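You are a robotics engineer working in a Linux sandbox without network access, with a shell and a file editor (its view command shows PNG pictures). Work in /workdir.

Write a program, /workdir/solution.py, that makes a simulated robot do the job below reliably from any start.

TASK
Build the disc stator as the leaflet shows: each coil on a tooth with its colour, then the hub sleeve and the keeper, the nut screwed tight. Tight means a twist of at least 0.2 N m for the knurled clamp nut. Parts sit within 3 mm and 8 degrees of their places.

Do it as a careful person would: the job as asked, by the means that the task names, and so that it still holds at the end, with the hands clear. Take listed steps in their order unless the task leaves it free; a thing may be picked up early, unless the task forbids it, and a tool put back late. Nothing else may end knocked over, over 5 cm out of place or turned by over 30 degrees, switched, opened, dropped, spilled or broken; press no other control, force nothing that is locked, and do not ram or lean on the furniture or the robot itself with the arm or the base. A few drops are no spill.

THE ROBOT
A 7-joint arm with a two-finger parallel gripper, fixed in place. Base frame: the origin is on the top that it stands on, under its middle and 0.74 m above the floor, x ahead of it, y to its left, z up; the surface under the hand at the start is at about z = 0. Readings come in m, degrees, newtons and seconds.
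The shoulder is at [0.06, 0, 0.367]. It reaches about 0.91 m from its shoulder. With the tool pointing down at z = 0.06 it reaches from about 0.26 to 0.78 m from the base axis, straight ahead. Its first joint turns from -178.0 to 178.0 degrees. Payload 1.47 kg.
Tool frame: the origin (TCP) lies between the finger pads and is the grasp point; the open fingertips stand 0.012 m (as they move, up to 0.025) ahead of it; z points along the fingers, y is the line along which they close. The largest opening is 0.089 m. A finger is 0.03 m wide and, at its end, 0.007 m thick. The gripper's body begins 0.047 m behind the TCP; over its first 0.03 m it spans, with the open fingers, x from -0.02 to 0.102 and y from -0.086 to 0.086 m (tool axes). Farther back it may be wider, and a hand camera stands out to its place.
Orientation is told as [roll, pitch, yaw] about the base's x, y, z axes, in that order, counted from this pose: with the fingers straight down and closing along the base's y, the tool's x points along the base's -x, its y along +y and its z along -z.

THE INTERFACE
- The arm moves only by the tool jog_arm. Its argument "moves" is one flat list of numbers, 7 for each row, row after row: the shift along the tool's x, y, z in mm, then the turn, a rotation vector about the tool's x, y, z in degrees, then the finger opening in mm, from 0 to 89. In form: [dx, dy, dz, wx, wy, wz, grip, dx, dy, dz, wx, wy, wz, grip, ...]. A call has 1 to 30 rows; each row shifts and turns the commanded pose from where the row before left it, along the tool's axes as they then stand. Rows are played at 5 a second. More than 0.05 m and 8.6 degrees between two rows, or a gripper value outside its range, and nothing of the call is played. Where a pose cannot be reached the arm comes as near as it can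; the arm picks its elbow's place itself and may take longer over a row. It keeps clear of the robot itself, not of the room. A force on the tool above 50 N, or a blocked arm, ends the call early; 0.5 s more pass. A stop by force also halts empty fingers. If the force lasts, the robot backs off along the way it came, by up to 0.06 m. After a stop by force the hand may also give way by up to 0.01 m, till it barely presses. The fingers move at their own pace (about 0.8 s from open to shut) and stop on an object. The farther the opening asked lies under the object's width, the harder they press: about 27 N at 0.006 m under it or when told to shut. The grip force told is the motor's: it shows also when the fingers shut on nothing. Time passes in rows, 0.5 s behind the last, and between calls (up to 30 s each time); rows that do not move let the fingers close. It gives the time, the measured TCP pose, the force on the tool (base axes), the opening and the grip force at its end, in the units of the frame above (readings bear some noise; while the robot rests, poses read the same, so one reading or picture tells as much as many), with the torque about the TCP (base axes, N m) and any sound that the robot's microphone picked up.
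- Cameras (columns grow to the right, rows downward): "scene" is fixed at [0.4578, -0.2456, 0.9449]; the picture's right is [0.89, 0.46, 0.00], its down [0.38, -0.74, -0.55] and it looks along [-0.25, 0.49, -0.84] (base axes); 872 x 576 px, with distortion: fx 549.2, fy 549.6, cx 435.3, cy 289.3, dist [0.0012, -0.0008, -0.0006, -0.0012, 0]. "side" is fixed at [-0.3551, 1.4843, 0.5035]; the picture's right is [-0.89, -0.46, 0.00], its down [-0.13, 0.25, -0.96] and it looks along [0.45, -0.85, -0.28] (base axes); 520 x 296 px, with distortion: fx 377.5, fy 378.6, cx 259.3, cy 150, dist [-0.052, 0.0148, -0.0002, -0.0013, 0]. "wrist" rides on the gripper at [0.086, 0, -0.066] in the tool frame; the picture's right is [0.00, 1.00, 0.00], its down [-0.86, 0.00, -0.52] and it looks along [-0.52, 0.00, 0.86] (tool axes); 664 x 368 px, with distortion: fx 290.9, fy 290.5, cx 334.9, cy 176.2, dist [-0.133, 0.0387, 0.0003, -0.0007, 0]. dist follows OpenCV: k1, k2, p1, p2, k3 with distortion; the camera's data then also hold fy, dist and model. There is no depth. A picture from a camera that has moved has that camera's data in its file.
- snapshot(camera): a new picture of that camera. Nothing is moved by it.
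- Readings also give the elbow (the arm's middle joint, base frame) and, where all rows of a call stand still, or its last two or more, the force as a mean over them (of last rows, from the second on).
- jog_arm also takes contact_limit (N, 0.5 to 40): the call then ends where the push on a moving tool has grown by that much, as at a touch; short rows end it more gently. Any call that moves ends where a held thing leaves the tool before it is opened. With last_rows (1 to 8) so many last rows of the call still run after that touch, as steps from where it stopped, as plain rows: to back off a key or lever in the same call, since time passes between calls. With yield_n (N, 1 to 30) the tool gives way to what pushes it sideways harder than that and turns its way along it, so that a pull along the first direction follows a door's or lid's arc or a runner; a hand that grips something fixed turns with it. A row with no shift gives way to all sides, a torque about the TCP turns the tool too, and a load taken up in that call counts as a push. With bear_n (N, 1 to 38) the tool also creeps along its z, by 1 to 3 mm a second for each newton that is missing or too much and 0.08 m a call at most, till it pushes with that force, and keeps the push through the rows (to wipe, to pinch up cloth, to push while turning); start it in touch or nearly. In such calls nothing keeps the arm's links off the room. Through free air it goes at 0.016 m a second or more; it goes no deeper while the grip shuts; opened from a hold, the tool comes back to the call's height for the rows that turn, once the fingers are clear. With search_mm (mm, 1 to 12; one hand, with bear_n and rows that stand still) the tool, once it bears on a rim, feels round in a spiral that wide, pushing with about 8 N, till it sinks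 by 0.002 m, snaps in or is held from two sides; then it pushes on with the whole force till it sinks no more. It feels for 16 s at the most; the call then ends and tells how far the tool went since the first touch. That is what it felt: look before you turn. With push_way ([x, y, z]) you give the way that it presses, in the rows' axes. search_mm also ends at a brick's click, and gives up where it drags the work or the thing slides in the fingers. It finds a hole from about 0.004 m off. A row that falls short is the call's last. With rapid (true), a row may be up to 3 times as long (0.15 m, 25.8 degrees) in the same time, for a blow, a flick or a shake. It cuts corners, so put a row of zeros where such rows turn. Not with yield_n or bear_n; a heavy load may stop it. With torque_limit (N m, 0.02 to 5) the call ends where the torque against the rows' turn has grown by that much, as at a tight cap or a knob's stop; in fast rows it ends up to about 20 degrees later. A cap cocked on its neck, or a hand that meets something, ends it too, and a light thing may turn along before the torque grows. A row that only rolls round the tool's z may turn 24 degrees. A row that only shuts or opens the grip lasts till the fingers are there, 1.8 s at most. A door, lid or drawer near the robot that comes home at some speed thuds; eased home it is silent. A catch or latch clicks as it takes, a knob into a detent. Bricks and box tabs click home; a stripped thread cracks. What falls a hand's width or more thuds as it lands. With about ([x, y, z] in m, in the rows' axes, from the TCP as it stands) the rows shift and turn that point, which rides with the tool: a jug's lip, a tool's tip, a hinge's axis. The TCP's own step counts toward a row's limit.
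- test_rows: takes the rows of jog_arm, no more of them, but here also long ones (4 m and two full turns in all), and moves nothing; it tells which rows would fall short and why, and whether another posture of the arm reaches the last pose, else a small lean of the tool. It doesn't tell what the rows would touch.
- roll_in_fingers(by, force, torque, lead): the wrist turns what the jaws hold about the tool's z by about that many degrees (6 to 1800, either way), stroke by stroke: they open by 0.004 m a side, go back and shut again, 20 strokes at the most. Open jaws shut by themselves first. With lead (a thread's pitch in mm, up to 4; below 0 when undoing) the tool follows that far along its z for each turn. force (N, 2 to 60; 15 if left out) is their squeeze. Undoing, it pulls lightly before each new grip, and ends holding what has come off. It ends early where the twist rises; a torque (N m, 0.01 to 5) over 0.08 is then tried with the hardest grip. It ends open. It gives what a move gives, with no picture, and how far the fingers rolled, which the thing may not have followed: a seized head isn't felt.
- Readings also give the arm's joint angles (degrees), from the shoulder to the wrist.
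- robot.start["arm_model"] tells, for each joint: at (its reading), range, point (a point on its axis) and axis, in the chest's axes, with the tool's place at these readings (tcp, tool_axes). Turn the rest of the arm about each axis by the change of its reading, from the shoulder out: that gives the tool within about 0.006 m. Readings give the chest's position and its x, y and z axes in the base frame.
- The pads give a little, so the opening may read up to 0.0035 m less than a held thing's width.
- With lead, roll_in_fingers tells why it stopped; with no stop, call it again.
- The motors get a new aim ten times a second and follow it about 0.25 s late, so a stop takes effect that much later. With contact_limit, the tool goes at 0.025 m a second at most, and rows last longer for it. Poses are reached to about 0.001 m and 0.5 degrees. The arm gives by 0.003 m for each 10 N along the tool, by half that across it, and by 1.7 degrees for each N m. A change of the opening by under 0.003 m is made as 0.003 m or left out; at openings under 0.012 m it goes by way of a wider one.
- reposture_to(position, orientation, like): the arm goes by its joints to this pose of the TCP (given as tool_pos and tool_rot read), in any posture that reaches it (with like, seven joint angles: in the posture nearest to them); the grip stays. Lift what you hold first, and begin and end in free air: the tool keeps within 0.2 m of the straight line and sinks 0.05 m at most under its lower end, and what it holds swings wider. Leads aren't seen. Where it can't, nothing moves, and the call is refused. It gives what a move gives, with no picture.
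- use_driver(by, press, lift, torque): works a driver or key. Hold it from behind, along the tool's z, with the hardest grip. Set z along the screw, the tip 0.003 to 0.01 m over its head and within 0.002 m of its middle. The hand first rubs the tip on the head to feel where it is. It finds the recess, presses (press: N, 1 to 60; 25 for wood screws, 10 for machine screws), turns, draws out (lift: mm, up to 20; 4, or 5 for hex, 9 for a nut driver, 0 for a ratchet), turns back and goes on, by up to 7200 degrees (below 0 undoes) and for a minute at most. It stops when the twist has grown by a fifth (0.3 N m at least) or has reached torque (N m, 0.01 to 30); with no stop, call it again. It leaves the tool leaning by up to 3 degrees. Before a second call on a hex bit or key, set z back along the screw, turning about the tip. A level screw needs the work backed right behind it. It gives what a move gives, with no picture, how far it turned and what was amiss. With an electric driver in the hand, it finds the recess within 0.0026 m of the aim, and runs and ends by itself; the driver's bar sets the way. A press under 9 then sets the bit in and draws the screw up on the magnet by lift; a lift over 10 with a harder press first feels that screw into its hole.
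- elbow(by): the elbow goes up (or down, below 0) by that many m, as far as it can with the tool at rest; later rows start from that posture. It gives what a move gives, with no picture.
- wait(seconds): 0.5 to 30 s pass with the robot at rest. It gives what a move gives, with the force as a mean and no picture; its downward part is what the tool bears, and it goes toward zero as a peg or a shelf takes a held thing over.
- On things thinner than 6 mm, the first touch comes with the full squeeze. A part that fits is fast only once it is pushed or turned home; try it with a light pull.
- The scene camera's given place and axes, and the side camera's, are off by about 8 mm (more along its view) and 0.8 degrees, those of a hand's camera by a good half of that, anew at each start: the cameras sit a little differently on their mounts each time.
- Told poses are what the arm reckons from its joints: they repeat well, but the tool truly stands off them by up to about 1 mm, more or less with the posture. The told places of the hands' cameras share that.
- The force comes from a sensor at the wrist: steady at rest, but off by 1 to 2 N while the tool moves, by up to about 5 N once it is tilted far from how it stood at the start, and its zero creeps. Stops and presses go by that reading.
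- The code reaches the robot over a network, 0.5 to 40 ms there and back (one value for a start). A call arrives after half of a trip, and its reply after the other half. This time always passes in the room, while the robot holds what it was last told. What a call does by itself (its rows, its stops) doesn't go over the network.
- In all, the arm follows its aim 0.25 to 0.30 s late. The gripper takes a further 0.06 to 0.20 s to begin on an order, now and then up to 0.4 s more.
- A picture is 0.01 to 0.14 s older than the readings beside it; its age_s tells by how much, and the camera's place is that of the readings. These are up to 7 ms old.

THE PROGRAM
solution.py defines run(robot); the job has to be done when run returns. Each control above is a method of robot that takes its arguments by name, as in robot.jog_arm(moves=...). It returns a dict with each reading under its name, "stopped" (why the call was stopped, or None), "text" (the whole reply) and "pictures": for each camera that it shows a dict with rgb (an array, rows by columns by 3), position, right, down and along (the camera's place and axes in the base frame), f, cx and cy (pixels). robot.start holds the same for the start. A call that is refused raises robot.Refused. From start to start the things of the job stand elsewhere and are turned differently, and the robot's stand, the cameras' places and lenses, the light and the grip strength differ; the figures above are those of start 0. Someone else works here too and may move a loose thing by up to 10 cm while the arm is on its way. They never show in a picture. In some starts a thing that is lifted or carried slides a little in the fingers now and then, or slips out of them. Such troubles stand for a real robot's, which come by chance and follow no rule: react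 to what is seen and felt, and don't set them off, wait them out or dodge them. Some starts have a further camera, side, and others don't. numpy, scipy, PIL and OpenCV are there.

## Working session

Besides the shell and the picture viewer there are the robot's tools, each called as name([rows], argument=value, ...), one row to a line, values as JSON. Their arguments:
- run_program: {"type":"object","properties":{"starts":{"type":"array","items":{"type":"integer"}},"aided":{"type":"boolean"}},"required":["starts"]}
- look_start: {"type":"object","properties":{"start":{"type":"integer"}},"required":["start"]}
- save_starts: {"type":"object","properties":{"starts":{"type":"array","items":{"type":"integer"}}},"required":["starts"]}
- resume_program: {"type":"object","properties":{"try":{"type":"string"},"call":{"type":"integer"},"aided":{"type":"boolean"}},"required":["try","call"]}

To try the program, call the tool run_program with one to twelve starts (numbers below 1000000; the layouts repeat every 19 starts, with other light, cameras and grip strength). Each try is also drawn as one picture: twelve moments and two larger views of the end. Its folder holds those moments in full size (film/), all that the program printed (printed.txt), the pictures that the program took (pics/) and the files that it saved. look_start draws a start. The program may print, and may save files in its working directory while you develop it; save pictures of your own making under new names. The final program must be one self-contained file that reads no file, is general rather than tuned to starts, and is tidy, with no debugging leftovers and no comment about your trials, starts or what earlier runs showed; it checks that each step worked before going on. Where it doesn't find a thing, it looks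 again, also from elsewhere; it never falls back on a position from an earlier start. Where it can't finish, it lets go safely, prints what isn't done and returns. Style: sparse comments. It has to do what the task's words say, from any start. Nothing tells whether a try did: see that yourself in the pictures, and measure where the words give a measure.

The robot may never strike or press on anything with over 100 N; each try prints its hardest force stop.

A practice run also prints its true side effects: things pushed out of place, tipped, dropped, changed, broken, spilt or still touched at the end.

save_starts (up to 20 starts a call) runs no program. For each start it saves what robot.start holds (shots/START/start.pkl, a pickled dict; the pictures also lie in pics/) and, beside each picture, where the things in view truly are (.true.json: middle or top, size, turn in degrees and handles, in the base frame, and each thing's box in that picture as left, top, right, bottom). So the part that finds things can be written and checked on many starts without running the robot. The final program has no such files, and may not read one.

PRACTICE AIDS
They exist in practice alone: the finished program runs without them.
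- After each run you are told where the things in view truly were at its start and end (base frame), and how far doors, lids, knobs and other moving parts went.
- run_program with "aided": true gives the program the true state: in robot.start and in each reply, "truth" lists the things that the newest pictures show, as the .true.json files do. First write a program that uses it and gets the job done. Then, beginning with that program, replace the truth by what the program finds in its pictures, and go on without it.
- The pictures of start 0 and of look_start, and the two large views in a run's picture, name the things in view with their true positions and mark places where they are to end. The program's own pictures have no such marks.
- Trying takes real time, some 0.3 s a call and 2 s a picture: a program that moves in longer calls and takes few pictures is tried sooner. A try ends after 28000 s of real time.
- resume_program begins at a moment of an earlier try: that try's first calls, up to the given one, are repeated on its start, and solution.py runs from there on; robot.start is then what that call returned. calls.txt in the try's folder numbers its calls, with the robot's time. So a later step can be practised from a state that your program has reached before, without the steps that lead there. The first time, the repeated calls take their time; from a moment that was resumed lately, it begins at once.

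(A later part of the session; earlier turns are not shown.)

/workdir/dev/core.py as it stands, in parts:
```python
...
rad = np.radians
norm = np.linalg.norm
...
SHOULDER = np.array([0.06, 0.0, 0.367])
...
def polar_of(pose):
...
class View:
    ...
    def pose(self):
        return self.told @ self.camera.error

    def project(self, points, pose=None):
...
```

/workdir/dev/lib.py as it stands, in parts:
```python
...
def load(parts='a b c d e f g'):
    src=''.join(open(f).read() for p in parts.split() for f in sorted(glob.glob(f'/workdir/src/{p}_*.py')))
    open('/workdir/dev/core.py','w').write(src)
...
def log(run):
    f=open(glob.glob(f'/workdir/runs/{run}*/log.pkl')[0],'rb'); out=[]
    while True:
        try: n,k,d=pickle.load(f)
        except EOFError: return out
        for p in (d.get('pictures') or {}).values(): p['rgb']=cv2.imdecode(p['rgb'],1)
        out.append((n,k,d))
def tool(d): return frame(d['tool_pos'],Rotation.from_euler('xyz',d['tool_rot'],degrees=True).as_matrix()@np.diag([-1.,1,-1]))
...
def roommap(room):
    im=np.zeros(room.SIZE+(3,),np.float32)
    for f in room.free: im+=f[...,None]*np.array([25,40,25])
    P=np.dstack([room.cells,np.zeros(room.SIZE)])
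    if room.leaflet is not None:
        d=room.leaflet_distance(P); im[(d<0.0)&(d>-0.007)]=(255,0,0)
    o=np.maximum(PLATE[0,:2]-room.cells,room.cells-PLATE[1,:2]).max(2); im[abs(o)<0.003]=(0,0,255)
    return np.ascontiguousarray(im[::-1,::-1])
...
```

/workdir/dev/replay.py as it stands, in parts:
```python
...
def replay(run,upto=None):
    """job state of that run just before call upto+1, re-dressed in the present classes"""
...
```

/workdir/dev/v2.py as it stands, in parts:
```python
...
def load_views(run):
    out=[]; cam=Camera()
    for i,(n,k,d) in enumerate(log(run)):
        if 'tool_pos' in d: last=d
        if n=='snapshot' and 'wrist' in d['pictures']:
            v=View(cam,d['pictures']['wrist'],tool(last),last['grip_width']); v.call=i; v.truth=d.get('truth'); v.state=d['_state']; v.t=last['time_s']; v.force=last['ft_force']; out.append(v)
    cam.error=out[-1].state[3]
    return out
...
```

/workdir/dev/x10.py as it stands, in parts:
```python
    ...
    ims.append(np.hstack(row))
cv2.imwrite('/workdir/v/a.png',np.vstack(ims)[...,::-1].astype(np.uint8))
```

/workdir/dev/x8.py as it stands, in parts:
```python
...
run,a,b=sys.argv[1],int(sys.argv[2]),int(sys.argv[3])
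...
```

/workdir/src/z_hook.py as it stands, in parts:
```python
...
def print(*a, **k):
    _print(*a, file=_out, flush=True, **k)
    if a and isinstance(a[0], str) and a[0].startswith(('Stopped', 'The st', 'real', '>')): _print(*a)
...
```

```bash
cd /workdir; cat src/c_view.py; cat dev/replay.py dev/x8.py dev/v2.py; ls dev | tr '\n' ' '
```

```text
# ---------------------------------------------------------------- pictures

def chroma(rgb):
    logs = np.log(rgb + 4.0)
    return logs[..., ::2] - logs[..., 1:2]


class Camera:
    """What is known about the wrist camera: the error of its mount and the table's colour in it."""

    def __init__(self):
        self.error = np.eye(4)
        self.table = None

    def learn_table(self, rgb):
        pixels = cv2.resize(rgb[:220], None, fx=0.2, fy=0.2, interpolation=cv2.INTER_AREA).reshape(-1, 3)
        pixels = pixels[pixels[:, 1] > 0.55 * np.percentile(pixels[:, 1], 75)]
        tints = chroma(pixels)
        near = norm(tints[:, None] - tints[None, ::10], axis=2) < 0.025
        common = near.sum(0) > 0.3 * near.sum(0).max()
        greenest = np.argmin(np.where(common, tints[::10].sum(1), np.inf))
        self.table = np.median(pixels[norm(tints - tints[::10][greenest], axis=1) < 0.06], axis=0)


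class View:
    def __init__(self, camera, picture, tool, opening):
        self.camera, self.tool = camera, tool
        self.rgb = np.asarray(picture["rgb"], np.float32)
        self.told = frame(picture["position"], np.array([picture["right"], picture["down"], picture["along"]]).T)
        self.focal = np.array([picture["f"], picture.get("fy", picture["f"])])
        self.centre = np.array([picture["cx"], picture["cy"]])
        self.dist = picture.get("dist", (0.0,) * 5)
        self.hidden = [place(tool, np.array([(x, side * y, z) for z, half, inner, outer in block
                                             for x in (-half, half) for y in (inner, outer)]))
                       for side in (1, -1) for block in finger_blocks(opening)[:3]]
        if camera.table is None:
            camera.learn_table(self.rgb)

    @property
    def pose(self):
        return self.told @ self.camera.error

    def project(self, points, pose=None):
        pose = self.pose if pose is None else pose
        local = (points - pose[:3, 3]) @ pose[:3, :3]
        depth = np.maximum(local[..., 2], 0.005)
        x, y = np.clip(local[..., 0] / depth, -4, 4), np.clip(local[..., 1] / depth, -4, 4)
        k1, k2, p1, p2, k3 = self.dist
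        r2 = x * x + y * y
        gain = 1 + r2 * (k1 + r2 * (k2 + r2 * k3))
        bent = np.stack([x * gain + 2 * p1 * x * y + p2 * (r2 + 2 * x * x),
                         y * gain + 2 * p2 * x * y + p1 * (r2 + 2 * y * y)], -1)
        return np.where(local[..., 2:] > 0.005, bent * self.focal + self.centre, -1000.0)

    def clear(self):
        """1 where neither the fingers nor what they hold is in the way."""
        mask = np.ones(self.rgb.shape[:2], np.float32)
        for points in self.hidden:
            cv2.fillConvexPoly(mask, cv2.convexHull(np.round(self.project(points)).astype(np.int32)), 0.0)
        return mask

    @staticmethod
    def sample(image, pixels):
        spots = pixels.astype(np.float32).reshape(len(pixels), -1, 2)
        values = cv2.remap(image, spots, None, cv2.INTER_LINEAR)
        return values.reshape(pixels.shape[:-1] + image.shape[2:])

    def tint(self, rgb):
        return chroma(rgb) - chroma(self.camera.table)

    def bare(self):
        """1 where the picture shows bare table or floor."""
        red, blue = np.moveaxis(self.tint(cv2.GaussianBlur(self.rgb, (0, 0), 1.5)), -1, 0)
        mask = (red + blue < 0.11) & (red - blue < 0.12) & (blue - red < 0.3)
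        return cv2.morphologyEx(mask * self.clear(), cv2.MORPH_OPEN, np.ones((5, 5), np.uint8))

    def strength(self, name, rgb):
        """How much of the named thing's look each pixel has."""
        r, g, b = np.moveaxis(rgb / (self.camera.table * np.float32([1.13, 1, 1.13])), -1, 0)
        if name == "red":
            value = r - g - 1.2 * abs(g - b)
        elif name in ("yellow", "nut"):
            value = g - b - 0.7 * abs(r - g) - 0.04 * g
        elif name == "blue":
            value = 1.5 * (b - np.maximum(r, g))
        elif name == "sleeve":
            value = np.minimum(8 * ((r + b) / 2 - 0.885 * g), g) - 3 * np.maximum(abs(r - b) - 0.06 * g, 0)
        elif name == "keeper":
            value = np.minimum(1 - g, 5 * ((r + b) / (2 * g + 0.01) - 0.885))
        else:
            value = np.minimum(np.maximum.reduce([self.strength(colour, rgb) for colour in COLOURS]), 0.4)
        return np.maximum(value, 0)

    def area(self, z):
        """Corners of the part of the plane at this height that the picture shows well."""
        spots = np.moveaxis(np.mgrid[-1:1:0.02, -1:1:0.02], 0, -1).reshape(-1, 2) * 1.5 * (self.pose[2, 3] - z)
        spots += self.pose[:2, 3]
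        pixels = self.project(np.c_[spots, np.full(len(spots), z)])
        spots = spots[((pixels > 0) & (pixels < self.rgb.shape[1::-1])).all(1)]
        return spots.min(0), spots.max(0)
from v2 import *
import types, io, contextlib, core
class End(BaseException): pass
class Fake:
    class Refused(Exception): pass
    def __init__(s,L,upto): s.L=L; s.i=0; s.start=L[0][2]; s.upto=upto or len(L)-1
    def __getattr__(s,name):
        def call(**k):
            s.i+=1
            if s.i>s.upto: raise End()
            n,kk,d=s.L[s.i]; assert n==name,(s.i,n,name)
            if 'refused' in d: raise s.Refused(d['refused'])
            return d
        return call
def replay(run,upto=None):
    """job state of that run just before call upto+1, re-dressed in the present classes"""
    src=open(glob.glob(f'/workdir/runs/{run}*/solution.py')[0]).read().split('import pickle as _pickle')[0].split('_rng = np.random')[0]
    m=types.ModuleType('old'); sys.modules['old']=m; exec(compile(src,'old','exec'),m.__dict__)
    fake=Fake(log(run),upto); job=m.Job(fake); sw=m.Arm.swing
    def swing(self,polar):
        L=fake.L[fake.i+1:fake.i+4]
        if len(L)==3 and L[2][0]=='snapshot' and L[2][1].get('camera')=='scene' and L[1][0]=='jog_arm':
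            self.read(fake.jog_arm()); self.read(fake.jog_arm()); fake.snapshot(); return 'dropped'
        return sw(self,polar)
    m.Arm.swing=swing
    try:
        with contextlib.redirect_stdout(io.StringIO()): job.build()
    except End: pass
    except m.Trouble as t: print('trouble',t)
    K={k.name:k for k in KINDS}
    job.__class__=Job; job.room.__class__=Room; job.arm.__class__=Arm; job.camera.__class__=Camera
    for v in job.views: v.__class__=View
    job.room.parts=[Part(K[p.kind.name],p.pose,p.score,p.staged,getattr(p,'fallen',False)) for p in job.room.parts]
    job.room.fitted=[(K[k.name],s) for k,s in getattr(job.room,"fitted",[])]; job.kind=job.kind and K[job.kind.name]; job.room.gaps=None
    return job
from v2 import *
run,a,b=sys.argv[1],int(sys.argv[2]),int(sys.argv[3])
for i,(n,k,d) in enumerate(log(run)):
    if a<=i<=b and 'tool_pos' in d and (n!='jog_arm' or len(k['moves'])>21):
        p=polar_of(tool(d)); print(i,n[:4],len(k.get('moves',[]))//7,'b %.0f r %.2f z %.2f tw %.0f ln %.0f %.0f'%(np.degrees(p[0]),p[1],p[2],*np.degrees(p[3:])),np.round(d['joint angles']).astype(int).tolist(),'held' if d['_state'][0] else '')
from lib import *
def load_views(run):
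    out=[]; cam=Camera()
    for i,(n,k,d) in enumerate(log(run)):
        if 'tool_pos' in d: last=d
        if n=='snapshot' and 'wrist' in d['pictures']:
            v=View(cam,d['pictures']['wrist'],tool(last),last['grip_width']); v.call=i; v.truth=d.get('truth'); v.state=d['_state']; v.t=last['time_s']; v.force=last['ft_force']; out.append(v)
    cam.error=out[-1].state[3]
    return out
def tpose(t,h): return flat(t['centre'][0],t['centre'][1],rad(t['yaw']),t['centre'][2]-h/2)
def at(V,t): return min(V,key=lambda v:abs(v.t-t))
base.py build.sh cal0.npy cal7.npy cal7b.npy cam.py core.py e1.py e2.py e3.py e4.py e5.py e6.py e7.py e8.py ed.py fk.py jt.py lib.py ls.py replay.py sh.py sheet.py src_021 summ.py t1.py t2.py t3.py t4.py t5.py t6.py t7.py t8.py t9.py u1.py u2.py u3.py u4.py v1.py v2.py v3.py v4.py v5.py v6.py v7.py v8.py v9.py w1.py w10.py w11.py w12.py w13.py w14.py w15.py w16.py w2.py w3.py w4.py w5.py w6.py w7.py w8.py w9.py x1.py x10.py x11.py x12.py x2.py x3.py x4.py x5.py x6.py x7.py x8.py x9.py 
```

View /workdir/runs/025_start1007/film.png

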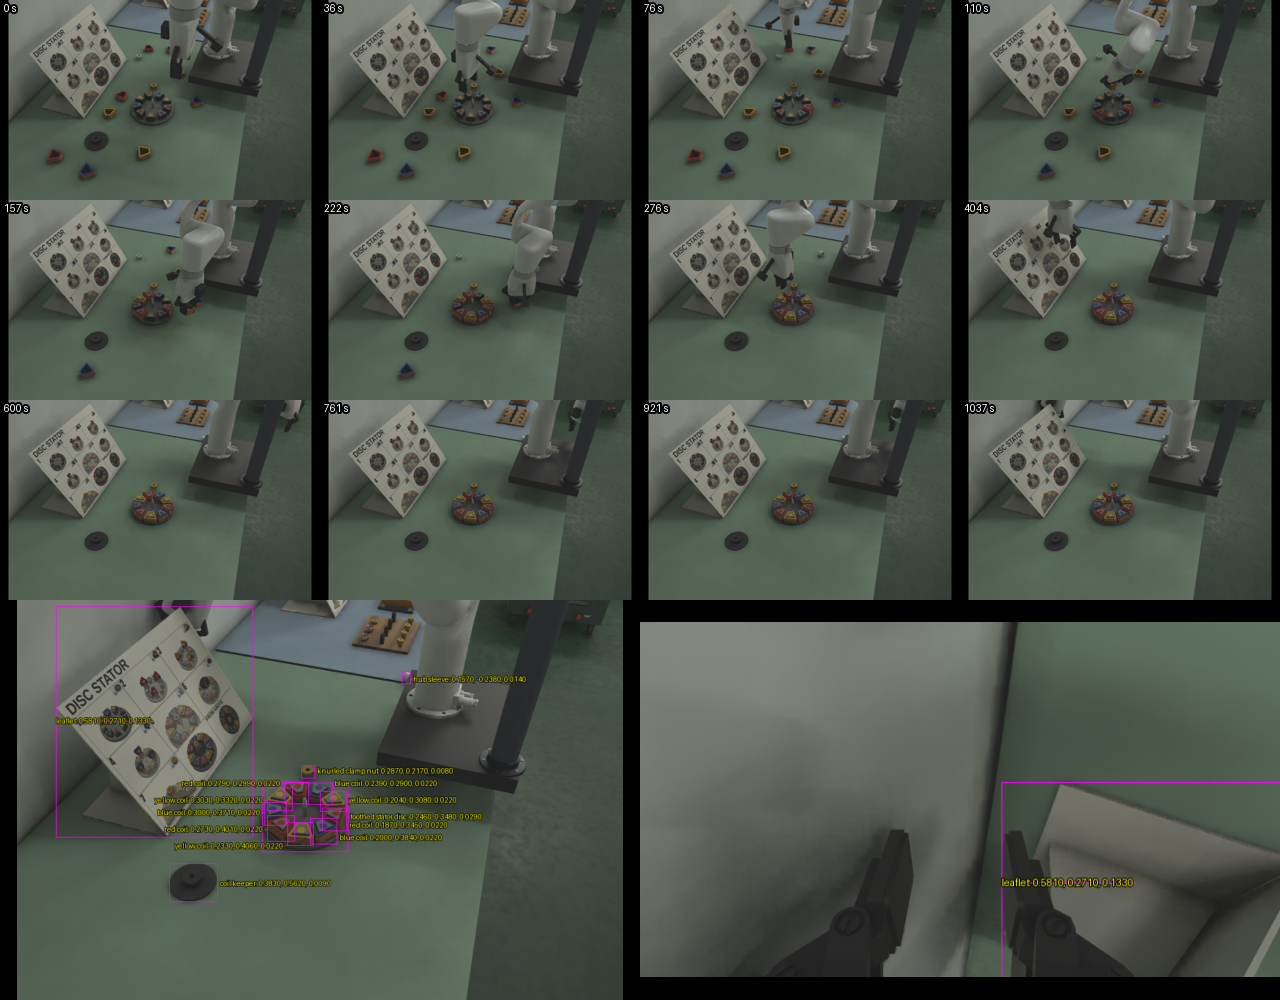

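```bash
cd /workdir/dev; cat lib.py | head -40; python3 x8.py 025_start148 0 150 | head -60; python3 - <<'E'
from lib import *
L=log('025_start148')
print([(i,n,d.get('time_s')) for i,(n,k,d) in enumerate(L[:260]) if n in('snapshot','reposture_to')])
E
```

```text
import pickle, glob, sys, json, numpy as np, cv2
def load(parts='a b c d e f g'):
    src=''.join(open(f).read() for p in parts.split() for f in sorted(glob.glob(f'/workdir/src/{p}_*.py')))
    open('/workdir/dev/core.py','w').write(src)
load()
sys.path.insert(0,'/workdir/dev')
from core import *
from cam import start, truth, show, grid
def log(run):
    f=open(glob.glob(f'/workdir/runs/{run}*/log.pkl')[0],'rb'); out=[]
    while True:
        try: n,k,d=pickle.load(f)
        except EOFError: return out
        for p in (d.get('pictures') or {}).values(): p['rgb']=cv2.imdecode(p['rgb'],1)
        out.append((n,k,d))
def tool(d): return frame(d['tool_pos'],Rotation.from_euler('xyz',d['tool_rot'],degrees=True).as_matrix()@np.diag([-1.,1,-1]))
def views(run,cam=None):
    cam=cam or Camera(); out=[]
    for i,(n,k,d) in enumerate(log(run)):
        if 'tool_pos' in d: last=d
        if n=='snapshot' and 'wrist' in d['pictures']:
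            v=View(cam,d['pictures']['wrist'],tool(last),last['grip_width']); v.call=i; v.truth=d.get('truth'); out.append(v)
    return out
def roommap(room):
    im=np.zeros(room.SIZE+(3,),np.float32)
    for f in room.free: im+=f[...,None]*np.array([25,40,25])
    P=np.dstack([room.cells,np.zeros(room.SIZE)])
    if room.leaflet is not None:
        d=room.leaflet_distance(P); im[(d<0.0)&(d>-0.007)]=(255,0,0)
    o=np.maximum(PLATE[0,:2]-room.cells,room.cells-PLATE[1,:2]).max(2); im[abs(o)<0.003]=(0,0,255)
    return np.ascontiguousarray(im[::-1,::-1])
def calib(run):
    import re
    line=[l for l in open(glob.glob(f'/workdir/runs/{run}*/printed.txt')[0]) if l.startswith('cal')][-1]
    a=[np.array(x.split(),float) for x in re.findall(r'\[([^\]]*)\]',line)]
    cam=Camera(); cam.error=nudge(a[0]/1000); return cam,flat(*a[1])
def draw(v,faces,pose,zoom=3,size=(330,230),edges=None,mask=False):
    P=np.vstack([p for f in faces for p,_ in f]); u=v.project(place(pose,P)); c=u.mean(0)
    rgb=v.rgb+(1-v.clear())[...,None]*np.float32([20,0,0])*mask
    w,h=size; o=c-np.array([w,h])/zoom/2*2
[(6, 'snapshot', None), (9, 'snapshot', None), (12, 'snapshot', None), (15, 'snapshot', None), (50, 'snapshot', None), (54, 'reposture_to', 406.8), (57, 'snapshot', None), (60, 'snapshot', None), (67, 'snapshot', None), (73, 'snapshot', None), (82, 'reposture_to', 437.4), (85, 'snapshot', None), (88, 'snapshot', None), (96, 'snapshot', None), (101, 'snapshot', None), (104, 'snapshot', None), (112, 'snapshot', None), (116, 'snapshot', None), (121, 'snapshot', None), (126, 'snapshot', None), (129, 'snapshot', None), (132, 'snapshot', None), (139, 'snapshot', None), (144, 'snapshot', None), (147, 'snapshot', None), (150, 'snapshot', None), (157, 'snapshot', None), (162, 'snapshot', None),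 (166, 'reposture_to', 532.8), (169, 'reposture_to', 538.4), (172, 'snapshot', None), (175, 'snapshot', None), (183, 'snapshot', None), (188, 'snapshot', None), (192, 'reposture_to', 568.0), (195, 'reposture_to', 573.1), (198, 'snapshot', None), (201, 'snapshot', None), (208, 'snapshot', None), (213, 'snapshot', None), (218, 'snapshot', None), (221, 'snapshot', None), (227, 'snapshot', None), (232, 'snapshot', None), (236, 'snapshot', None), (239, 'snapshot', None), (246, 'snapshot', None), (251, 'snapshot', None), (255, 'reposture_to', 638.2)]Traceback (most recent call last):
  File "/workdir/dev/x8.py", line 5, in <module>
    p=polar_of(tool(d)); print(i,n[:4],len(k.get('moves',[]))//7,'b %.0f r %.2f z %.2f tw %.0f ln %.0f %.0f'%(np.degrees(p[0]),p[1],p[2],*np.degrees(p[3:])),np.round(d['joint angles']).astype(int).tolist(),'held' if d['_state'][0] else '')
                                                                                                                                                                                                                        ~^^^^^^^^^^
KeyError: '_state'
```

```bash
cd /workdir/dev; sed -i "s/d\['_state'\]\[0\]/d.get('_state',[0])[0]/" x8.py; python3 x8.py 025_start148 1 56 | grep -v " elbo"; cat > x13.py <<'E'
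from replay import *
job=replay('025_start148',16)
im=roommap(job.room)
print(len(job.views), job.room.leaflet is not None)
ims=[cv2.resize(v.rgb,(400,222)) for v in job.views]
im=cv2.resize(im,(800,720),interpolation=cv2.INTER_NEAREST)
side=np.vstack(ims+[np.zeros((1,400,3),np.float32)]); side=cv2.resize(side,(324,720))
cv2.imwrite('/workdir/v/a.png',np.hstack([im,side*1.5])[...,::-1])
E
python3 x13.py
```

```text
3 jog_ 9 b 58 r 0.34 z 0.38 tw 3 ln -0 0 [26, -30, 26, 133, 13, 75, -9] 
8 jog_ 14 b 92 r 0.35 z 0.42 tw 0 ln 48 -0 [75, -64, 18, 166, 35, 31, -24] 
11 jog_ 5 b 92 r 0.30 z 0.38 tw -0 ln 15 0 [66, -53, 19, 151, 20, 66, -18] 
14 jog_ 11 b 126 r 0.50 z 0.36 tw 0 ln 42 -0 [158, -18, -36, 145, -40, 10, 31] 
47 jog_ 6 b 126 r 0.42 z 0.36 tw -0 ln 0 0 [171, -15, -41, 123, -10, 68, 8] 
48 jog_ 22 b 13 r 0.23 z 0.16 tw -113 ln 0 0 [69, -64, -71, 170, -67, 67, -68] 
53 jog_ 15 b 13 r 0.48 z 0.37 tw 0 ln 0 0 [51, 0, -38, 110, 0, 70, 0] 
54 repo 0 b 13 r 0.48 z 0.37 tw 0 ln 0 -0 [51, 0, -38, 110, 0, 70, 0] 
56 jog_ 9 b 27 r 0.57 z 0.06 tw -28 ln -0 0 [42, 45, -17, 101, 20, 37, -40] 
4 True[ WARN:0@19.389] global loadsave.cpp:1063 imwrite_ Unsupported depth image for selected encoder is fallbacked to CV_8U.
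```

View /workdir/v/a.png

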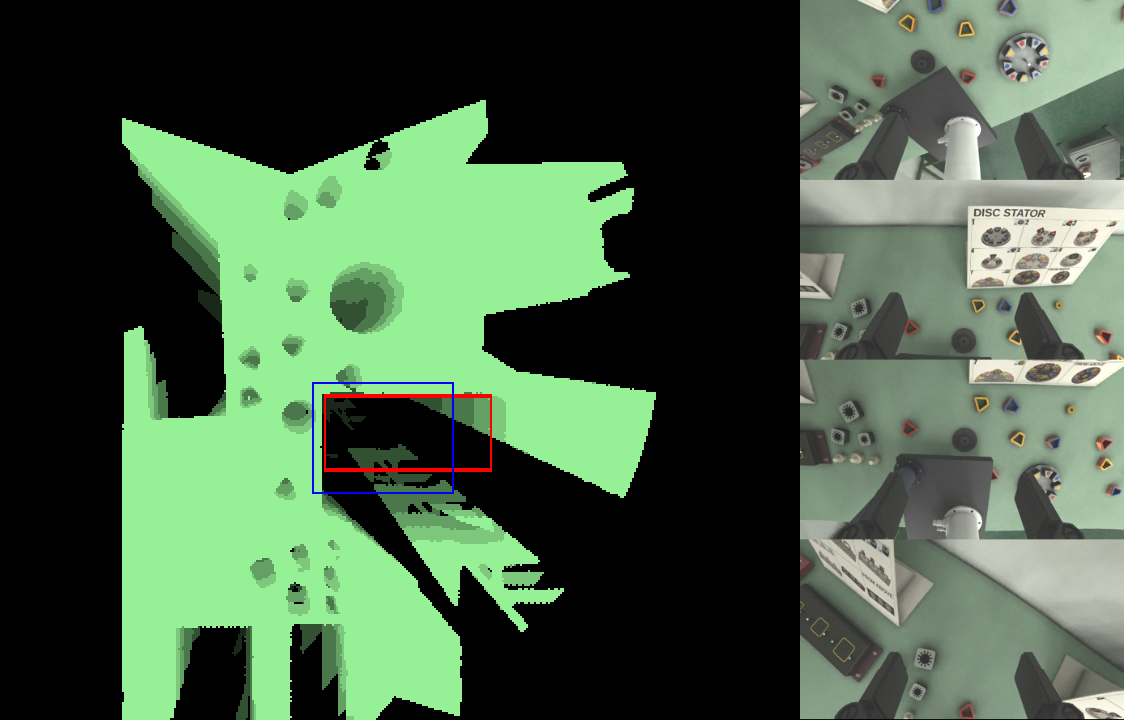

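```bash
cd /workdir/dev; python3 x8.py 025_start148 234 262; python3 - <<'E'
import json,glob,numpy as np
from cam import *
for s in range(19):
    T={}
    for f in glob.glob(f'/workdir/shots/{s}/pics/*.true.json')+glob.glob(f'/workdir/shots/{s}/*.true.json'):
        d=json.load(open(f))
        for t in (d if isinstance(d,list) else d.get('things',d.get('truth',[]))):
            c=t.get('centre') or t.get('middle'); T[(t['name'],round(c[0],2),round(c[1],2))]=np.array(c[:2])
    disc=[v for k,v in T.items() if 'disc' in k[0]]
    if disc: print(s,len(T),'max from disc %.2f'%max(np.linalg.norm(v-disc[0]) for k,v in T.items() if 'leaf' not in k[0]),'max reach %.2f'%max(np.linalg.norm(v) for k,v in T.items() if 'leaf' not in k[0]))
E
```

```text
235 jog_ 9 b 5 r 0.63 z 0.06 tw 25 ln 29 -14 [31, 50, -26, 112, -14, -5, 51] 
242 elbo 0 b 5 r 0.62 z 0.06 tw 23 ln 30 -13 [23, 48, -23, 107, -62, -2, 92] held
244 jog_ 19 b -6 r 0.37 z 0.09 tw -80 ln 6 32 [-100, 60, 64, 144, -52, 30, -67] held
252 elbo 0 b 3 r 0.31 z 0.11 tw -80 ln 5 32 [-81, 12, 67, 158, 46, 30, -139] 
254 jog_ 14 b 3 r 0.48 z 0.37 tw 0 ln 0 -0 [-98, -38, 80, 108, 38, 82, -28] 
255 repo 0 b 3 r 0.48 z 0.37 tw 0 ln -0 -0 [-5, 0, 8, 110, 0, 70, 0] 
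257 jog_ 9 b 5 r 0.30 z 0.09 tw -8 ln 0 -0 [-3, 5, 7, 163, -4, 12, -5] 
258 jog_ 10 b 5 r 0.30 z 0.06 tw -8 ln -0 0 [-1, 14, 3, 161, -8, 5, -2] 
261 jog_ 8 b -38 r 0.34 z 0.22 tw -55 ln 0 0 [-25, -17, -14, 152, -6, 44, -51] 
0 13 max from disc 0.44 max reach 0.82
1 14 max from disc 0.49 max reach 0.81
2 14 max from disc 0.47 max reach 0.83
3 13 max from disc 0.40 max reach 0.79
4 14 max from disc 0.45 max reach 0.69
5 13 max from disc 0.44 max reach 0.65
6 13 max from disc 0.49 max reach 0.75
7 13 max from disc 0.40 max reach 0.84
8 14 max from disc 0.47 max reach 0.70
9 14 max from disc 0.42 max reach 0.77
10 14 max from disc 0.63 max reach 0.60
11 14 max from disc 0.44 max reach 0.74
12 14 max from disc 0.48 max reach 0.77
13 16 max from disc 0.57 max reach 0.72
14 13 max from disc 0.44 max reach 0.86
15 14 max from disc 0.52 max reach 0.76
16 13 max from disc 0.41 max reach 0.82
17 14 max from disc 0.40 max reach 0.79
18 13 max from disc 0.44 max reach 0.72
```

```bash
cd /workdir/dev; cat > x14.py <<'E'
from lib import *
import re,os
def raw(f):
    f=open(f,'rb')
    while True:
        try: yield pickle.load(f)
        except EOFError: return
seen={}
for r in sorted(glob.glob('/workdir/runs/0[12][1-9]_*/log.pkl')):
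    name=r.split('/')[3]
    if name[:3] not in ('019','021','023','025'): continue
    leaf=None; E=[]
    for n,k,d in raw(r):
        for t in d.get('truth') or []:
            if t['name']=='leaflet': leaf=t
        if 'elbow' in d: E.append(d['elbow']+[d['time_s']])
    if leaf is None: continue
    E=np.array(E); a=rad(leaf['yaw']); nrm=np.array([-np.sin(a),np.cos(a)]); w=nrm@leaf['centre'][:2]+0.115
    dist=w-E[:,:2]@nrm
    print(name,int(name.split('start')[1])%19,'wall from shoulder %.2f'%(w-nrm@SHOULDER[:2]),'elbow min %.2f at t %.0f'%(dist.min(),E[dist.argmin(),3]),'lowest elbow %.2f'%E[:,2].min())
E
python3 x14.py
```

```text
019_start105 10 wall from shoulder 0.66 elbow min 0.40 at t 98 lowest elbow 0.50
019_start106 11 wall from shoulder 0.69 elbow min 0.44 at t 89 lowest elbow 0.40
019_start107 12 wall from shoulder 0.66 elbow min 0.43 at t 356 lowest elbow 0.43
019_start108 13 wall from shoulder 0.70 elbow min 0.49 at t 144 lowest elbow 0.41
019_start109 14 wall from shoulder 0.25 elbow min 0.10 at t 3 lowest elbow 0.46
019_start110 15 wall from shoulder 0.64 elbow min 0.58 at t 96 lowest elbow 0.47
019_start111 16 wall from shoulder 0.62 elbow min 0.47 at t 442 lowest elbow 0.37
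019_start112 17 wall from shoulder 0.64 elbow min 0.44 at t 187 lowest elbow 0.37
019_start113 18 wall from shoulder 0.56 elbow min 0.36 at t 390 lowest elbow 0.41
021_start114 0 wall from shoulder 0.63 elbow min 0.46 at t 96 lowest elbow 0.33
021_start115 1 wall from shoulder 0.70 elbow min 0.46 at t 222 lowest elbow 0.40
021_start116 2 wall from shoulder 0.68 elbow min 0.44 at t 62 lowest elbow 0.34
021_start117 3 wall from shoulder 0.67 elbow min 0.48 at t 129 lowest elbow 0.40
021_start118 4 wall from shoulder 0.66 elbow min 0.44 at t 0 lowest elbow 0.46
021_start119 5 wall from shoulder 0.62 elbow min 0.41 at t 85 lowest elbow 0.48
021_start124 10 wall from shoulder 0.66 elbow min 0.48 at t 256 lowest elbow 0.32
021_start127 13 wall from shoulder 0.70 elbow min 0.45 at t 156 lowest elbow 0.53
021_start129 15 wall from shoulder 0.64 elbow min 0.47 at t 97 lowest elbow 0.41
023_start1007 0 wall from shoulder 0.63 elbow min 0.43 at t 324 lowest elbow 0.33
023_start1008 1 wall from shoulder 0.70 elbow min 0.49 at t 161 lowest elbow 0.39
023_start1010 3 wall from shoulder 0.67 elbow min 0.48 at t 395 lowest elbow 0.40
023_start1012 5 wall from shoulder 0.62 elbow min 0.39 at t 83 lowest elbow 0.31
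023_start143 10 wall from shoulder 0.66 elbow min 0.47 at t 187 lowest elbow 0.31
023_start147 14 wall from shoulder 0.25 elbow min 0.11 at t 247 lowest elbow 0.45
023_start148 15 wall from shoulder 0.64 elbow min 0.43 at t 186 lowest elbow 0.41
023_start154 2 wall from shoulder 0.68 elbow min 0.45 at t 290 lowest elbow 0.34
023_start165 13 wall from shoulder 0.70 elbow min 0.46 at t 148 lowest elbow 0.50
025_start1007 0 wall from shoulder 0.64 elbow min 0.43 at t 1034 lowest elbow 0.26
025_start1008 1 wall from shoulder 0.70 elbow min 0.41 at t 774 lowest elbow 0.40
025_start1010 3 wall from shoulder 0.67 elbow min 0.42 at t 511 lowest elbow 0.40
025_start1012 5 wall from shoulder 0.62 elbow min 0.40 at t 1021 lowest elbow 0.41
025_start1013 6 wall from shoulder 0.62 elbow min 0.46 at t 314 lowest elbow 0.42
025_start147 14 wall from shoulder 0.25 elbow min 0.09 at t 24 lowest elbow 0.39
025_start148 15 wall from shoulder 0.64 elbow min 0.36 at t 1538 lowest elbow 0.29
025_start156 4 wall from shoulder 0.66 elbow min 0.47 at t 128 lowest elbow 0.48
025_start165 13 wall from shoulder 0.70 elbow min 0.47 at t 296 lowest elbow 0.43
```

```bash
cd /workdir/dev; cat > x8.py <<'E'
from v2 import *
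run,a,b=sys.argv[1],int(sys.argv[2]),int(sys.argv[3])
for i,(n,k,d) in enumerate(log(run)):
    if a<=i<=b and 'tool_pos' in d and (n!='jog_arm' or len(k['moves'])>21):
        p=polar_of(tool(d)); print(i,n[:4],len(k.get('moves',[]))//7,'t %.0f b %.0f r %.2f z %.2f tw %.0f ln %.0f %.0f'%(d['time_s'],np.degrees(p[0]),p[1],p[2],*np.degrees(p[3:])),np.round(d['joint angles']).astype(int).tolist(),np.round(d['elbow'],2).tolist(),'held' if d.get('_state',[0])[0] else '')
E
python3 x8.py 025_start147 0 60; grep -v "^  in h\|^  held\|^  seated\|^  grip\|elbow\|straighten" ../runs/025_start147/dev.txt | cut -c1-150 | uniq -c | head -40
```

```text
0 star 0 t 0 b -4 r 0.42 z 0.32 tw 176 ln 0 -0 [-96, 46, 108, 124, -44, 78, -149] [0.09, -0.2, 0.58] 
3 jog_ 11 t 4 b -4 r 0.42 z 0.38 tw -34 ln -0 0 [-125, 19, 128, 119, -15, 73, -21] [0.06, -0.08, 0.66] 
4 elbo 0 t 6 b -4 r 0.42 z 0.38 tw -34 ln -0 0 [-140, 15, 140, 120, -10, 72, -26] [0.05, -0.05, 0.66] 
5 jog_ 5 t 7 b -4 r 0.48 z 0.37 tw 0 ln -0 -0 [-138, 0, 134, 110, 0, 70, 0] [0.11, -0.0, 0.66] 
6 repo 0 t 11 b -4 r 0.48 z 0.37 tw -0 ln -0 -0 [-138, 0, 134, 110, 0, 70, 0] [0.11, -0.0, 0.66] 
7 jog_ 5 t 12 b -4 r 0.30 z 0.38 tw -0 ln 0 -0 [-144, 43, 150, 139, -20, 80, 21] [-0.06, -0.12, 0.61] 
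9 elbo 0 t 15 b -4 r 0.30 z 0.38 tw 0 ln -0 -0 [-161, 38, 162, 139, -11, 77, 12] [-0.07, -0.06, 0.63] 
11 jog_ 11 t 18 b -54 r 0.44 z 0.25 tw 0 ln -0 0 [-143, 17, 91, 130, -21, 53, 16] [0.02, -0.09, 0.65] 
12 repo 0 t 22 b -54 r 0.44 z 0.25 tw -0 ln -0 -0 [-66, 0, 12, 130, 0, 50, 0] [0.09, -0.04, 0.66] 
14 jog_ 10 t 24 b -38 r 0.35 z 0.42 tw 0 ln 48 -0 [-46, -62, 9, 168, 17, 27, -12] [-0.1, 0.17, 0.55] 
17 jog_ 5 t 26 b -38 r 0.36 z 0.32 tw -0 ln 12 0 [-52, -31, 12, 150, 9, 49, -7] [0.0, 0.09, 0.64] 
20 jog_ 6 t 29 b -72 r 0.36 z 0.32 tw 0 ln 12 -0 [-73, -30, 1, 150, 0, 49, 0] [0.03, 0.1, 0.65] 
23 jog_ 4 t 30 b -72 r 0.50 z 0.36 tw 0 ln 42 0 [-71, -16, -1, 147, 0, 6, 0] [0.05, 0.03, 0.66] 
26 jog_ 8 t 33 b -106 r 0.50 z 0.36 tw -0 ln 42 0 [-97, -16, -10, 147, -10, 6, 7] [0.05, 0.03, 0.66] 
29 jog_ 4 t 34 b -106 r 0.36 z 0.32 tw 0 ln 12 -1 [-98, -31, -7, 150, -6, 48, 6] [0.07, 0.1, 0.65] 
32 jog_ 15 t 39 b -33 r 0.44 z 0.13 tw 0 ln -0 0 [-56, 16, 22, 136, -12, 30, 9] [0.15, -0.1, 0.63] 
34 elbo 0 t 40 b -33 r 0.44 z 0.13 tw 0 ln -0 0 [-57, 16, 22, 136, -12, 30, 9] [0.15, -0.1, 0.64] 
36 jog_ 14 t 43 b -30 r 0.47 z 0.11 tw 113 ln 0 0 [-32, 23, 2, 128, -1, 29, 114] [0.2, -0.08, 0.62] 
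39 jog_ 9 t 46 b -33 r 0.45 z 0.17 tw 41 ln -0 0 [-44, 12, 12, 132, -4, 37, 44] [0.15, -0.07, 0.64] 
42 jog_ 11 t 49 b -36 r 0.44 z 0.10 tw -43 ln -0 -0 [-59, 21, 21, 136, -18, 26, -30] [0.15, -0.12, 0.62] 
44 elbo 0 t 50 b -36 r 0.44 z 0.10 tw -43 ln -0 -0 [-59, 21, 21, 136, -18, 26, -30] [0.15, -0.12, 0.62] 
46 jog_ 9 t 52 b -36 r 0.47 z 0.14 tw -112 ln -0 -0 [-74, 23, 38, 128, -24, 36, -95] [0.13, -0.14, 0.62] 
48 elbo 0 t 64 b -36 r 0.47 z 0.14 tw -112 ln -0 -0 [-64, 20, 28, 129, -17, 34, -100] [0.15, -0.12, 0.63] 
50 jog_ 13 t 67 b -30 r 0.67 z 0.06 tw -8 ln 0 0 [-32, 59, 3, 72, -3, 49, -7] [0.3, -0.15, 0.47] 
59 jog_ 4 t 75 b -27 r 0.45 z 0.08 tw -10 ln 0 0 [-31, 25, 4, 132, -4, 23, -8] [0.21, -0.08, 0.61] held
      1 cwd /workdir/runs/025_start147
      1 cal 9 [ 2.  -4.8  3.1  1.2  3.3  0.5] 0.30 [ 0.4473 -0.2599  0.5821] brybrybry
      1 [('kee', 0.95), ('red', 0.84), ('blu', 0.83), ('red', 0.83), ('yel', 0.83), ('sle', 0.82), ('yel', 0.81), ('blu', 0.75), ('nut', 0.73), ('yel', 0.69),
      1  pick red [ 0.632 -0.335] 0/0.0 w 0.0421 J7 -6.8 t 70.4
      1   felt h -0.0 [1.3, -3.6, 5.7]  95.4
      1   pressed 0.7 True
      1  pick red [ 0.243 -0.28 ] 0/0.0 w 0.0421 J7 5.5 t 110.3
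      1  pick red [ 0.213 -0.037] 24/0.8 w 0.0421 J7 3.5 t 127.0
      1  pick yellow [ 0.6   -0.144] 0/0.0 w 0.0421 J7 38.2 t 150.3
      1  pick yellow [ 0.178 -0.173] 0/0.7 w 0.0464 J7 -2.1 t 167.8
      1 > drag [0.16  0.065 0.042] [ 0.04  -0.069  0.   ] [33. -8. 37.] -0.4 -0.0018 [-0.2, -0.5, 0.2]
      1   TROUBLE the yellow part offers no grip 198.9
      1   search yellow [0.2  0.   0.02] 0
      1  pick yellow [0.189 0.012] 48/3.1 w 0.0425 J7 -175.9 t 210.4
      1   felt h 0.2 [-0.4, 4.0, 6.6]  256.5
      1  pick blue [ 0.485 -0.102] 0/0.0 w 0.0421 J7 60.1 t 266.9
      1  pick blue [ 0.705 -0.231] 0/0.0 w 0.0421 J7 -92.2 t 283.4
      1  pick blue [ 0.685 -0.014] 0/0.0 w 0.0421 J7 40.4 t 303.4
      1   felt h 0.2 [5.8, 0.8, 4.3]  330.3
      1  pick sleeve [ 0.849 -0.106] 32/1.1 w 0.0281 J7 25.9 t 344.6
      1  pick sleeve [ 0.599 -0.14 ] 0/0.0 w 0.0281 J7 11.5 t 359.5
      1   felt h -0.4 [0.1, 0.8, 0.0] stopped in row 2: it sank and bears again, or is h 378.0
      1  pick keeper [ 0.037 -0.182] 16/0.6 w 0.0335 J7 -11.8 t 388.3
      1  pick nut [ 0.794 -0.227] 24/0.8 w 0.0281 J7 -2.8 t 418.6
      1   search nut [ 0.6  -0.18  0.02] 0
      1  pick nut [ 0.599 -0.18 ] 0/0.0 w 0.0281 J7 -1.1 t 434.4
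      1   pull 2.7 -4.8
      1 The stator is built and the nut is tight.
      1 real 685 s, cpu 33 s
```

```bash
cd /workdir; grep -v "elbow\|straighten" runs/025_start1013/dev.txt | cut -c1-130 | awk '/DROP nut/{f=1} f' | head -42; echo ======; grep -v "elbow\|straighten" runs/025_start1012/dev.txt | cut -c1-130 | awk '/DROP nut/{f=1} f' | uniq -c | head -42; echo =====;  grep -v "elbow\|straighten" runs/025_start1010/dev.txt | cut -c1-130 | awk '/DROP nut/{f=1} f' | head -12
```

```text
> DROP nut r 0.001 [] 402.6
  TROUBLE the nut part slipped out of the fingers 402.6
  search nut [ 0.24 -0.38  0.02] 1
  search nut [ 0.24 -0.38  0.02] 0
 pick nut [ 0.391 -0.445] 0/0.0 w 0.0277 J7 16.4 t 413.0
> DROP nut r 0.002 [([0.294, -0.395, 0.044], 180)] 418.4
  TROUBLE the nut part slipped out of the fingers 418.4
  search nut [ 0.24 -0.37  0.02] 1
  search nut [ 0.24 -0.37  0.02] 1
  search nut [ 0.24 -0.37  0.02] 1
  rough 0.52 [ 0.294 -0.395  0.043] 3
  search nut [ 0.29 -0.4   0.04] 1
  search nut [ 0.29 -0.4   0.04] 1
  search nut [ 0.29 -0.4   0.04] 1
> fallen nut 0.46 [ 0.294 -0.395  0.043] 3 442.0
 pick nut [ 0.294 -0.396] 8/0.3 w 0.0281 J7 15.9 t 455.6
  held q 0.33/0.43[ 0.7 -0.3 -0.   0.1  0.   0.2] pick nut [ 0.402 -0.362] 0/0.0 w 0.0281 J7 13.8 t 468.0
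  held q 0.48/0.47[ 0.3 -0.5 -0.3 -0.   0.2 -5.4] disc q 1.00 [-0.6 -0.5  0.7 -0.3]
  in h 7.5 [-0.4 -0.1] [0.1, -0.4, 0.3] True
  pull 1.9 -0.7
  held q 0.47/0.52[ 0.3 -0.5 -0.3  0.1  0.4  5.7] disc q 1.00 [0.7 0.6 0.4 0.2]
  in h 7.2 [-0.2 -0.3] [0.2, -0.4, 1.4] True
  pull 0.5 -0.6
  held q 0.47/0.50[ 0.3 -0.1 -0.3  0.1  0.2 -5.4] disc q 1.00 [ 0.5 -0.1  0.4  0. ]
  in h 5.4 [-1.5  0.4] [-0.2, -0.1, -0.6] False
  pull -0.2 -1.6
  held q 0.45/0.47[-0.4 -0.1 -0.3  0.   0.3 -0.5] disc q 0.98 [-0.  -0.3  0.4 -0. ]
  in h 7.0 [1.9 0.9] [-0.1, 0.3, 0.6] True
  pull 1.5 -0.8
  held q 0.42/0.50[-0.1 -0.2 -0.2  0.1  0.2 -0. ] disc q 1.00 [ 0.1  0.3  0.3 -0.1]
  in h 6.9 [ 0.2 -1. ] [0.1, 0.2, 0.6] True
  pull 3.1 -0.4
  held q 0.48/0.50[ 0.1 -0.3 -0.3  0.   0.3 -2.9] disc q 1.00 [-0.9  0.2  0.1 -0. ]
  in h 6.6 [-0.2  1.6] [0.0, 0.0, 0.2] True
  pull -0.5 -0.5
  held q 0.45/0.45[ 0.1 -0.  -0.2  0.   0.2 -0.5] disc q 1.00 [ 0.4 -0.9  0.3  0.3]
  TROUBLE the nut part does not go on 509.4
  held q 0.42/0.45[-0.   0.  -0.2  0.   0.1 -0.5] pick nut [ 0.301 -0.241] 0/0.0 w 0.0277 J7 15.4 t 521.6
  held q 0.48/0.50[ 0.2 -0.1 -0.4  0.1  0.4  2.3] disc q 0.99 [-0.7 -0.5  0.5 -0.2]
  in h 7.2 [-0.2  0.3] [0.7, -0.4, -0.1] True
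  pull -0.1 -0.5
  held q 0.40/0.52[-0.1 -0.4 -0.4  0.1  0.3  1.6] disc q 1.00 [1.  0.7 0.7 0. ]
======
      1 > DROP nut r 0.035 [([0.391, -0.042, 0.014], 90)] 693.4
      1   TROUBLE the nut part slipped out of the fingers 693.4
      3   search nut [ 0.34 -0.01  0.02] 1
      1   rough 0.96 [ 0.394 -0.037  0.014] 82
      3   search nut [ 0.39 -0.04  0.01] 1
      1 > fallen nut 0.91 [ 0.391 -0.041  0.016] 85 723.5
      1  pick nut [ 0.398 -0.045] 90/3.4 w 0.0275 J7 5.1 t 735.7
      3   search nut [ 0.44 -0.08  0.02] 1
      1   rough 0.85 [ 0.434 -0.074  0.014] 87
      3   search nut [ 0.43 -0.07  0.01] 1
      1 > fallen nut 0.41 [ 0.434 -0.075  0.007] 1 763.3
      1   rough 0.65 [0.487 0.139 0.039] 83
      3   search nut [0.49 0.14 0.04] 1
      1 > fallen nut 0.62 [0.485 0.153 0.027] 57 784.0
      1   TROUBLE there is no room to take the nut part 784.0
      3   search nut [0.49 0.15 0.02] 1
      1   rough 0.77 [ 0.435 -0.072  0.013] 86
      3   search nut [ 0.43 -0.07  0.01] 1
      1 > fallen nut 0.42 [ 0.434 -0.075  0.008] 4 815.9
      1   rough 0.54 [0.499 0.119 0.026] 51
      3   search nut [0.5  0.12 0.03] 1
      1 > fallen nut 0.58 [0.496 0.126 0.02 ] 52 836.9
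      1   TROUBLE there is no room to take the nut part 836.9
      3   search nut [0.49 0.13 0.02] 1
      1   rough 0.65 [ 0.438 -0.068  0.013] 84
      3   search nut [ 0.44 -0.07  0.01] 1
      1 > fallen nut 0.91 [ 0.433 -0.075  0.014] 90 867.6
      1  pick nut [ 0.44  -0.078] 90/2.9 w 0.0272 J7 0.0 t 879.7
      3   search nut [ 0.42 -0.1   0.02] 1
      1   rough 0.68 [0.492 0.087 0.044] 69
      3   search nut [0.49 0.09 0.04] 1
      1 > fallen nut 0.59 [0.505 0.121 0.017] 52 908.8
      1   TROUBLE there is no room to take the nut part 908.8
      3   search nut [0.51 0.12 0.02] 1
      1   rough 0.76 [ 0.415 -0.092  0.014] 83
      3   search nut [ 0.42 -0.09  0.01] 1
      1 > fallen nut 0.41 [ 0.415 -0.094  0.008] 2 936.5
      1   rough 0.57 [0.499 0.119 0.028] 46
      3   search nut [0.5  0.12 0.03] 1
      1 > fallen nut 0.61 [0.509 0.139 0.046] 56 957.4
      1   TROUBLE there is no room to take the nut part 957.4
      3   search nut [0.5  0.14 0.02] 1
=====
> DROP nut r 0.001 [([0.547, -0.168, 0.05], 91)] 475.0
  TROUBLE the nut part slipped out of the fingers 475.0
  search nut [ 0.52 -0.16  0.02] 1
  search nut [ 0.52 -0.16  0.02] 1
  search nut [ 0.52 -0.16  0.02] 1
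  rough 0.85 [0.699 0.016 0.037] 81
  search nut [0.7  0.02 0.04] 1
  search nut [0.7  0.02 0.04] 1
  search nut [0.7  0.02 0.04] 1
> fallen nut 0.58 [0.702 0.032 0.037] 46 499.8
> drag [0.695 0.023 0.073] [-0.057 -0.057  0.   ] [122.  15. -16.] -0.4 -0.0024 [-0.3, -0.6, 0.4]
  TROUBLE the nut part offers no grip 515.3
```

```bash
cd /workdir/dev; cat > x15.py <<'E'
from v2 import *
V=load_views('025_start1013')
def crop(v,p,s=45):
    u=v.project(np.array([p]))[0]; return cv2.resize(cv2.getRectSubPix(v.rgb,(2*s,2*s),tuple(map(float,u))),(280,280),interpolation=cv2.INTER_CUBIC)
out=[]
for t0,t1 in ((380,413),(455,475)):
    row=[]
    for v in V:
        if t0<=v.t<=t1:
            for t in v.truth or []:
                if 'nut' in t['name'] and norm(v.pose[:3,3]-t['centre'])<0.17: row.append(crop(v,t['centre'])); print(v.t,t['centre'],t['tilt'])
    row=(row+[np.zeros((280,280,3),np.float32)]*4)[:4]; out.append(np.hstack(row))
cv2.imwrite('/workdir/v/a.png',np.clip(np.vstack(out)*1.3,0,255).astype(np.uint8)[...,::-1])
E
python3 x15.py; grep -h -A1 "pick nut" ../runs/02[135]*/dev.txt | grep -o "held q [0-9./]*" | tr '\n' ' '; sed -n 1,184p ../src/c_w_find.py | grep -n "def contours" -A28
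```

```text
393.7 [0.451, -0.492, 0.008] 0
396.1 [0.451, -0.492, 0.008] 0
409.4 [0.39, -0.442, 0.008] 180
411.8 [0.39, -0.442, 0.008] 180
459.3 [0.401, -0.36, 0.04] 178
464.4 [0.4, -0.36, 0.008] 180
466.8 [0.4, -0.36, 0.008] 180
471.9 [0.239, -0.374, 0.077] 180
held q 0.95 held q 0.81 held q 0.80 held q 0.93 held q 0.90 held q 0.80 held q 0.75 held q 1.00 held q 0.88 held q 0.82 held q 0.95 held q 0.33/0.43 held q 0.48/0.47 held q 0.42/0.45 held q 0.48/0.50 held q 0.48/0.50 held q 0.43/0.42 held q 0.46/0.52 held q 0.47/0.47 held q 0.40/0.48 held q 0.41/0.45 held q 0.43/0.50 held q 0.43/0.47 held q 0.47/0.45 held q 0.38/0.43 held q 0.48/0.42 held q 0.73 held q 0.92 held q 0.92 held q 0.93 9:def contours(view, kind, pose):
10-    """Edges of a part's upper faces, as points and normals that lead off the face; one list a face."""
11-    if kind.coil:
12-        inner, outward = coil_edge(0.0, kind.height, 10)
13-        return [[coil_edge(COIL_RIM, kind.height, 10, 0.0), (inner, -outward)]]
14-    top, outward = circle(kind.face, kind.height, 40)
15-    bore = circle(kind.bore, kind.height, 20, -1)
16-    if kind is not KEEPER:
17-        return [[(top, outward), bore]]
18-    eye = (inverse(pose) @ view.pose)[:3, 3] * (1, 1, 0)
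19-    facing = outward @ eye / norm(eye)
20-    flange = outward * kind.radius + np.outer(facing < 0, (0, 0, 0.003))
21-    return [[bore], [(flange[facing < 0.6], outward[facing < 0.6])]]
22-
23-
24-DOTS = np.c_[DOT_CIRCLE * np.cos(TOOTH_ANGLES), DOT_CIRCLE * np.sin(TOOTH_ANGLES), np.full(9, TOOTH_TOP)]
25-
26-
27-def dot_contours(teeth):
28-    points, normals = circle(DOT_RADIUS, 0.0, 16)
29-    return [[(points + DOTS[tooth], normals)] for tooth in teeth]
30-
31-
32-@lru_cache(maxsize=None)
33-def stencils(kind, cell):
34-    """Top views of a part's upper face, or with no kind of the disc's dots, for a range of yaws."""
35-    half = int((kind.radius + 0.008 if kind else DISC_RADIUS) / cell)
36-    fine = (np.moveaxis(np.indices((6 * half + 3,) * 2), 0, -1) - 3 * half - 1) * cell / 3
37-    yaws = range(0, 40, 4) if kind is None else range(0, 360, 12) if kind.coil else [0]
```

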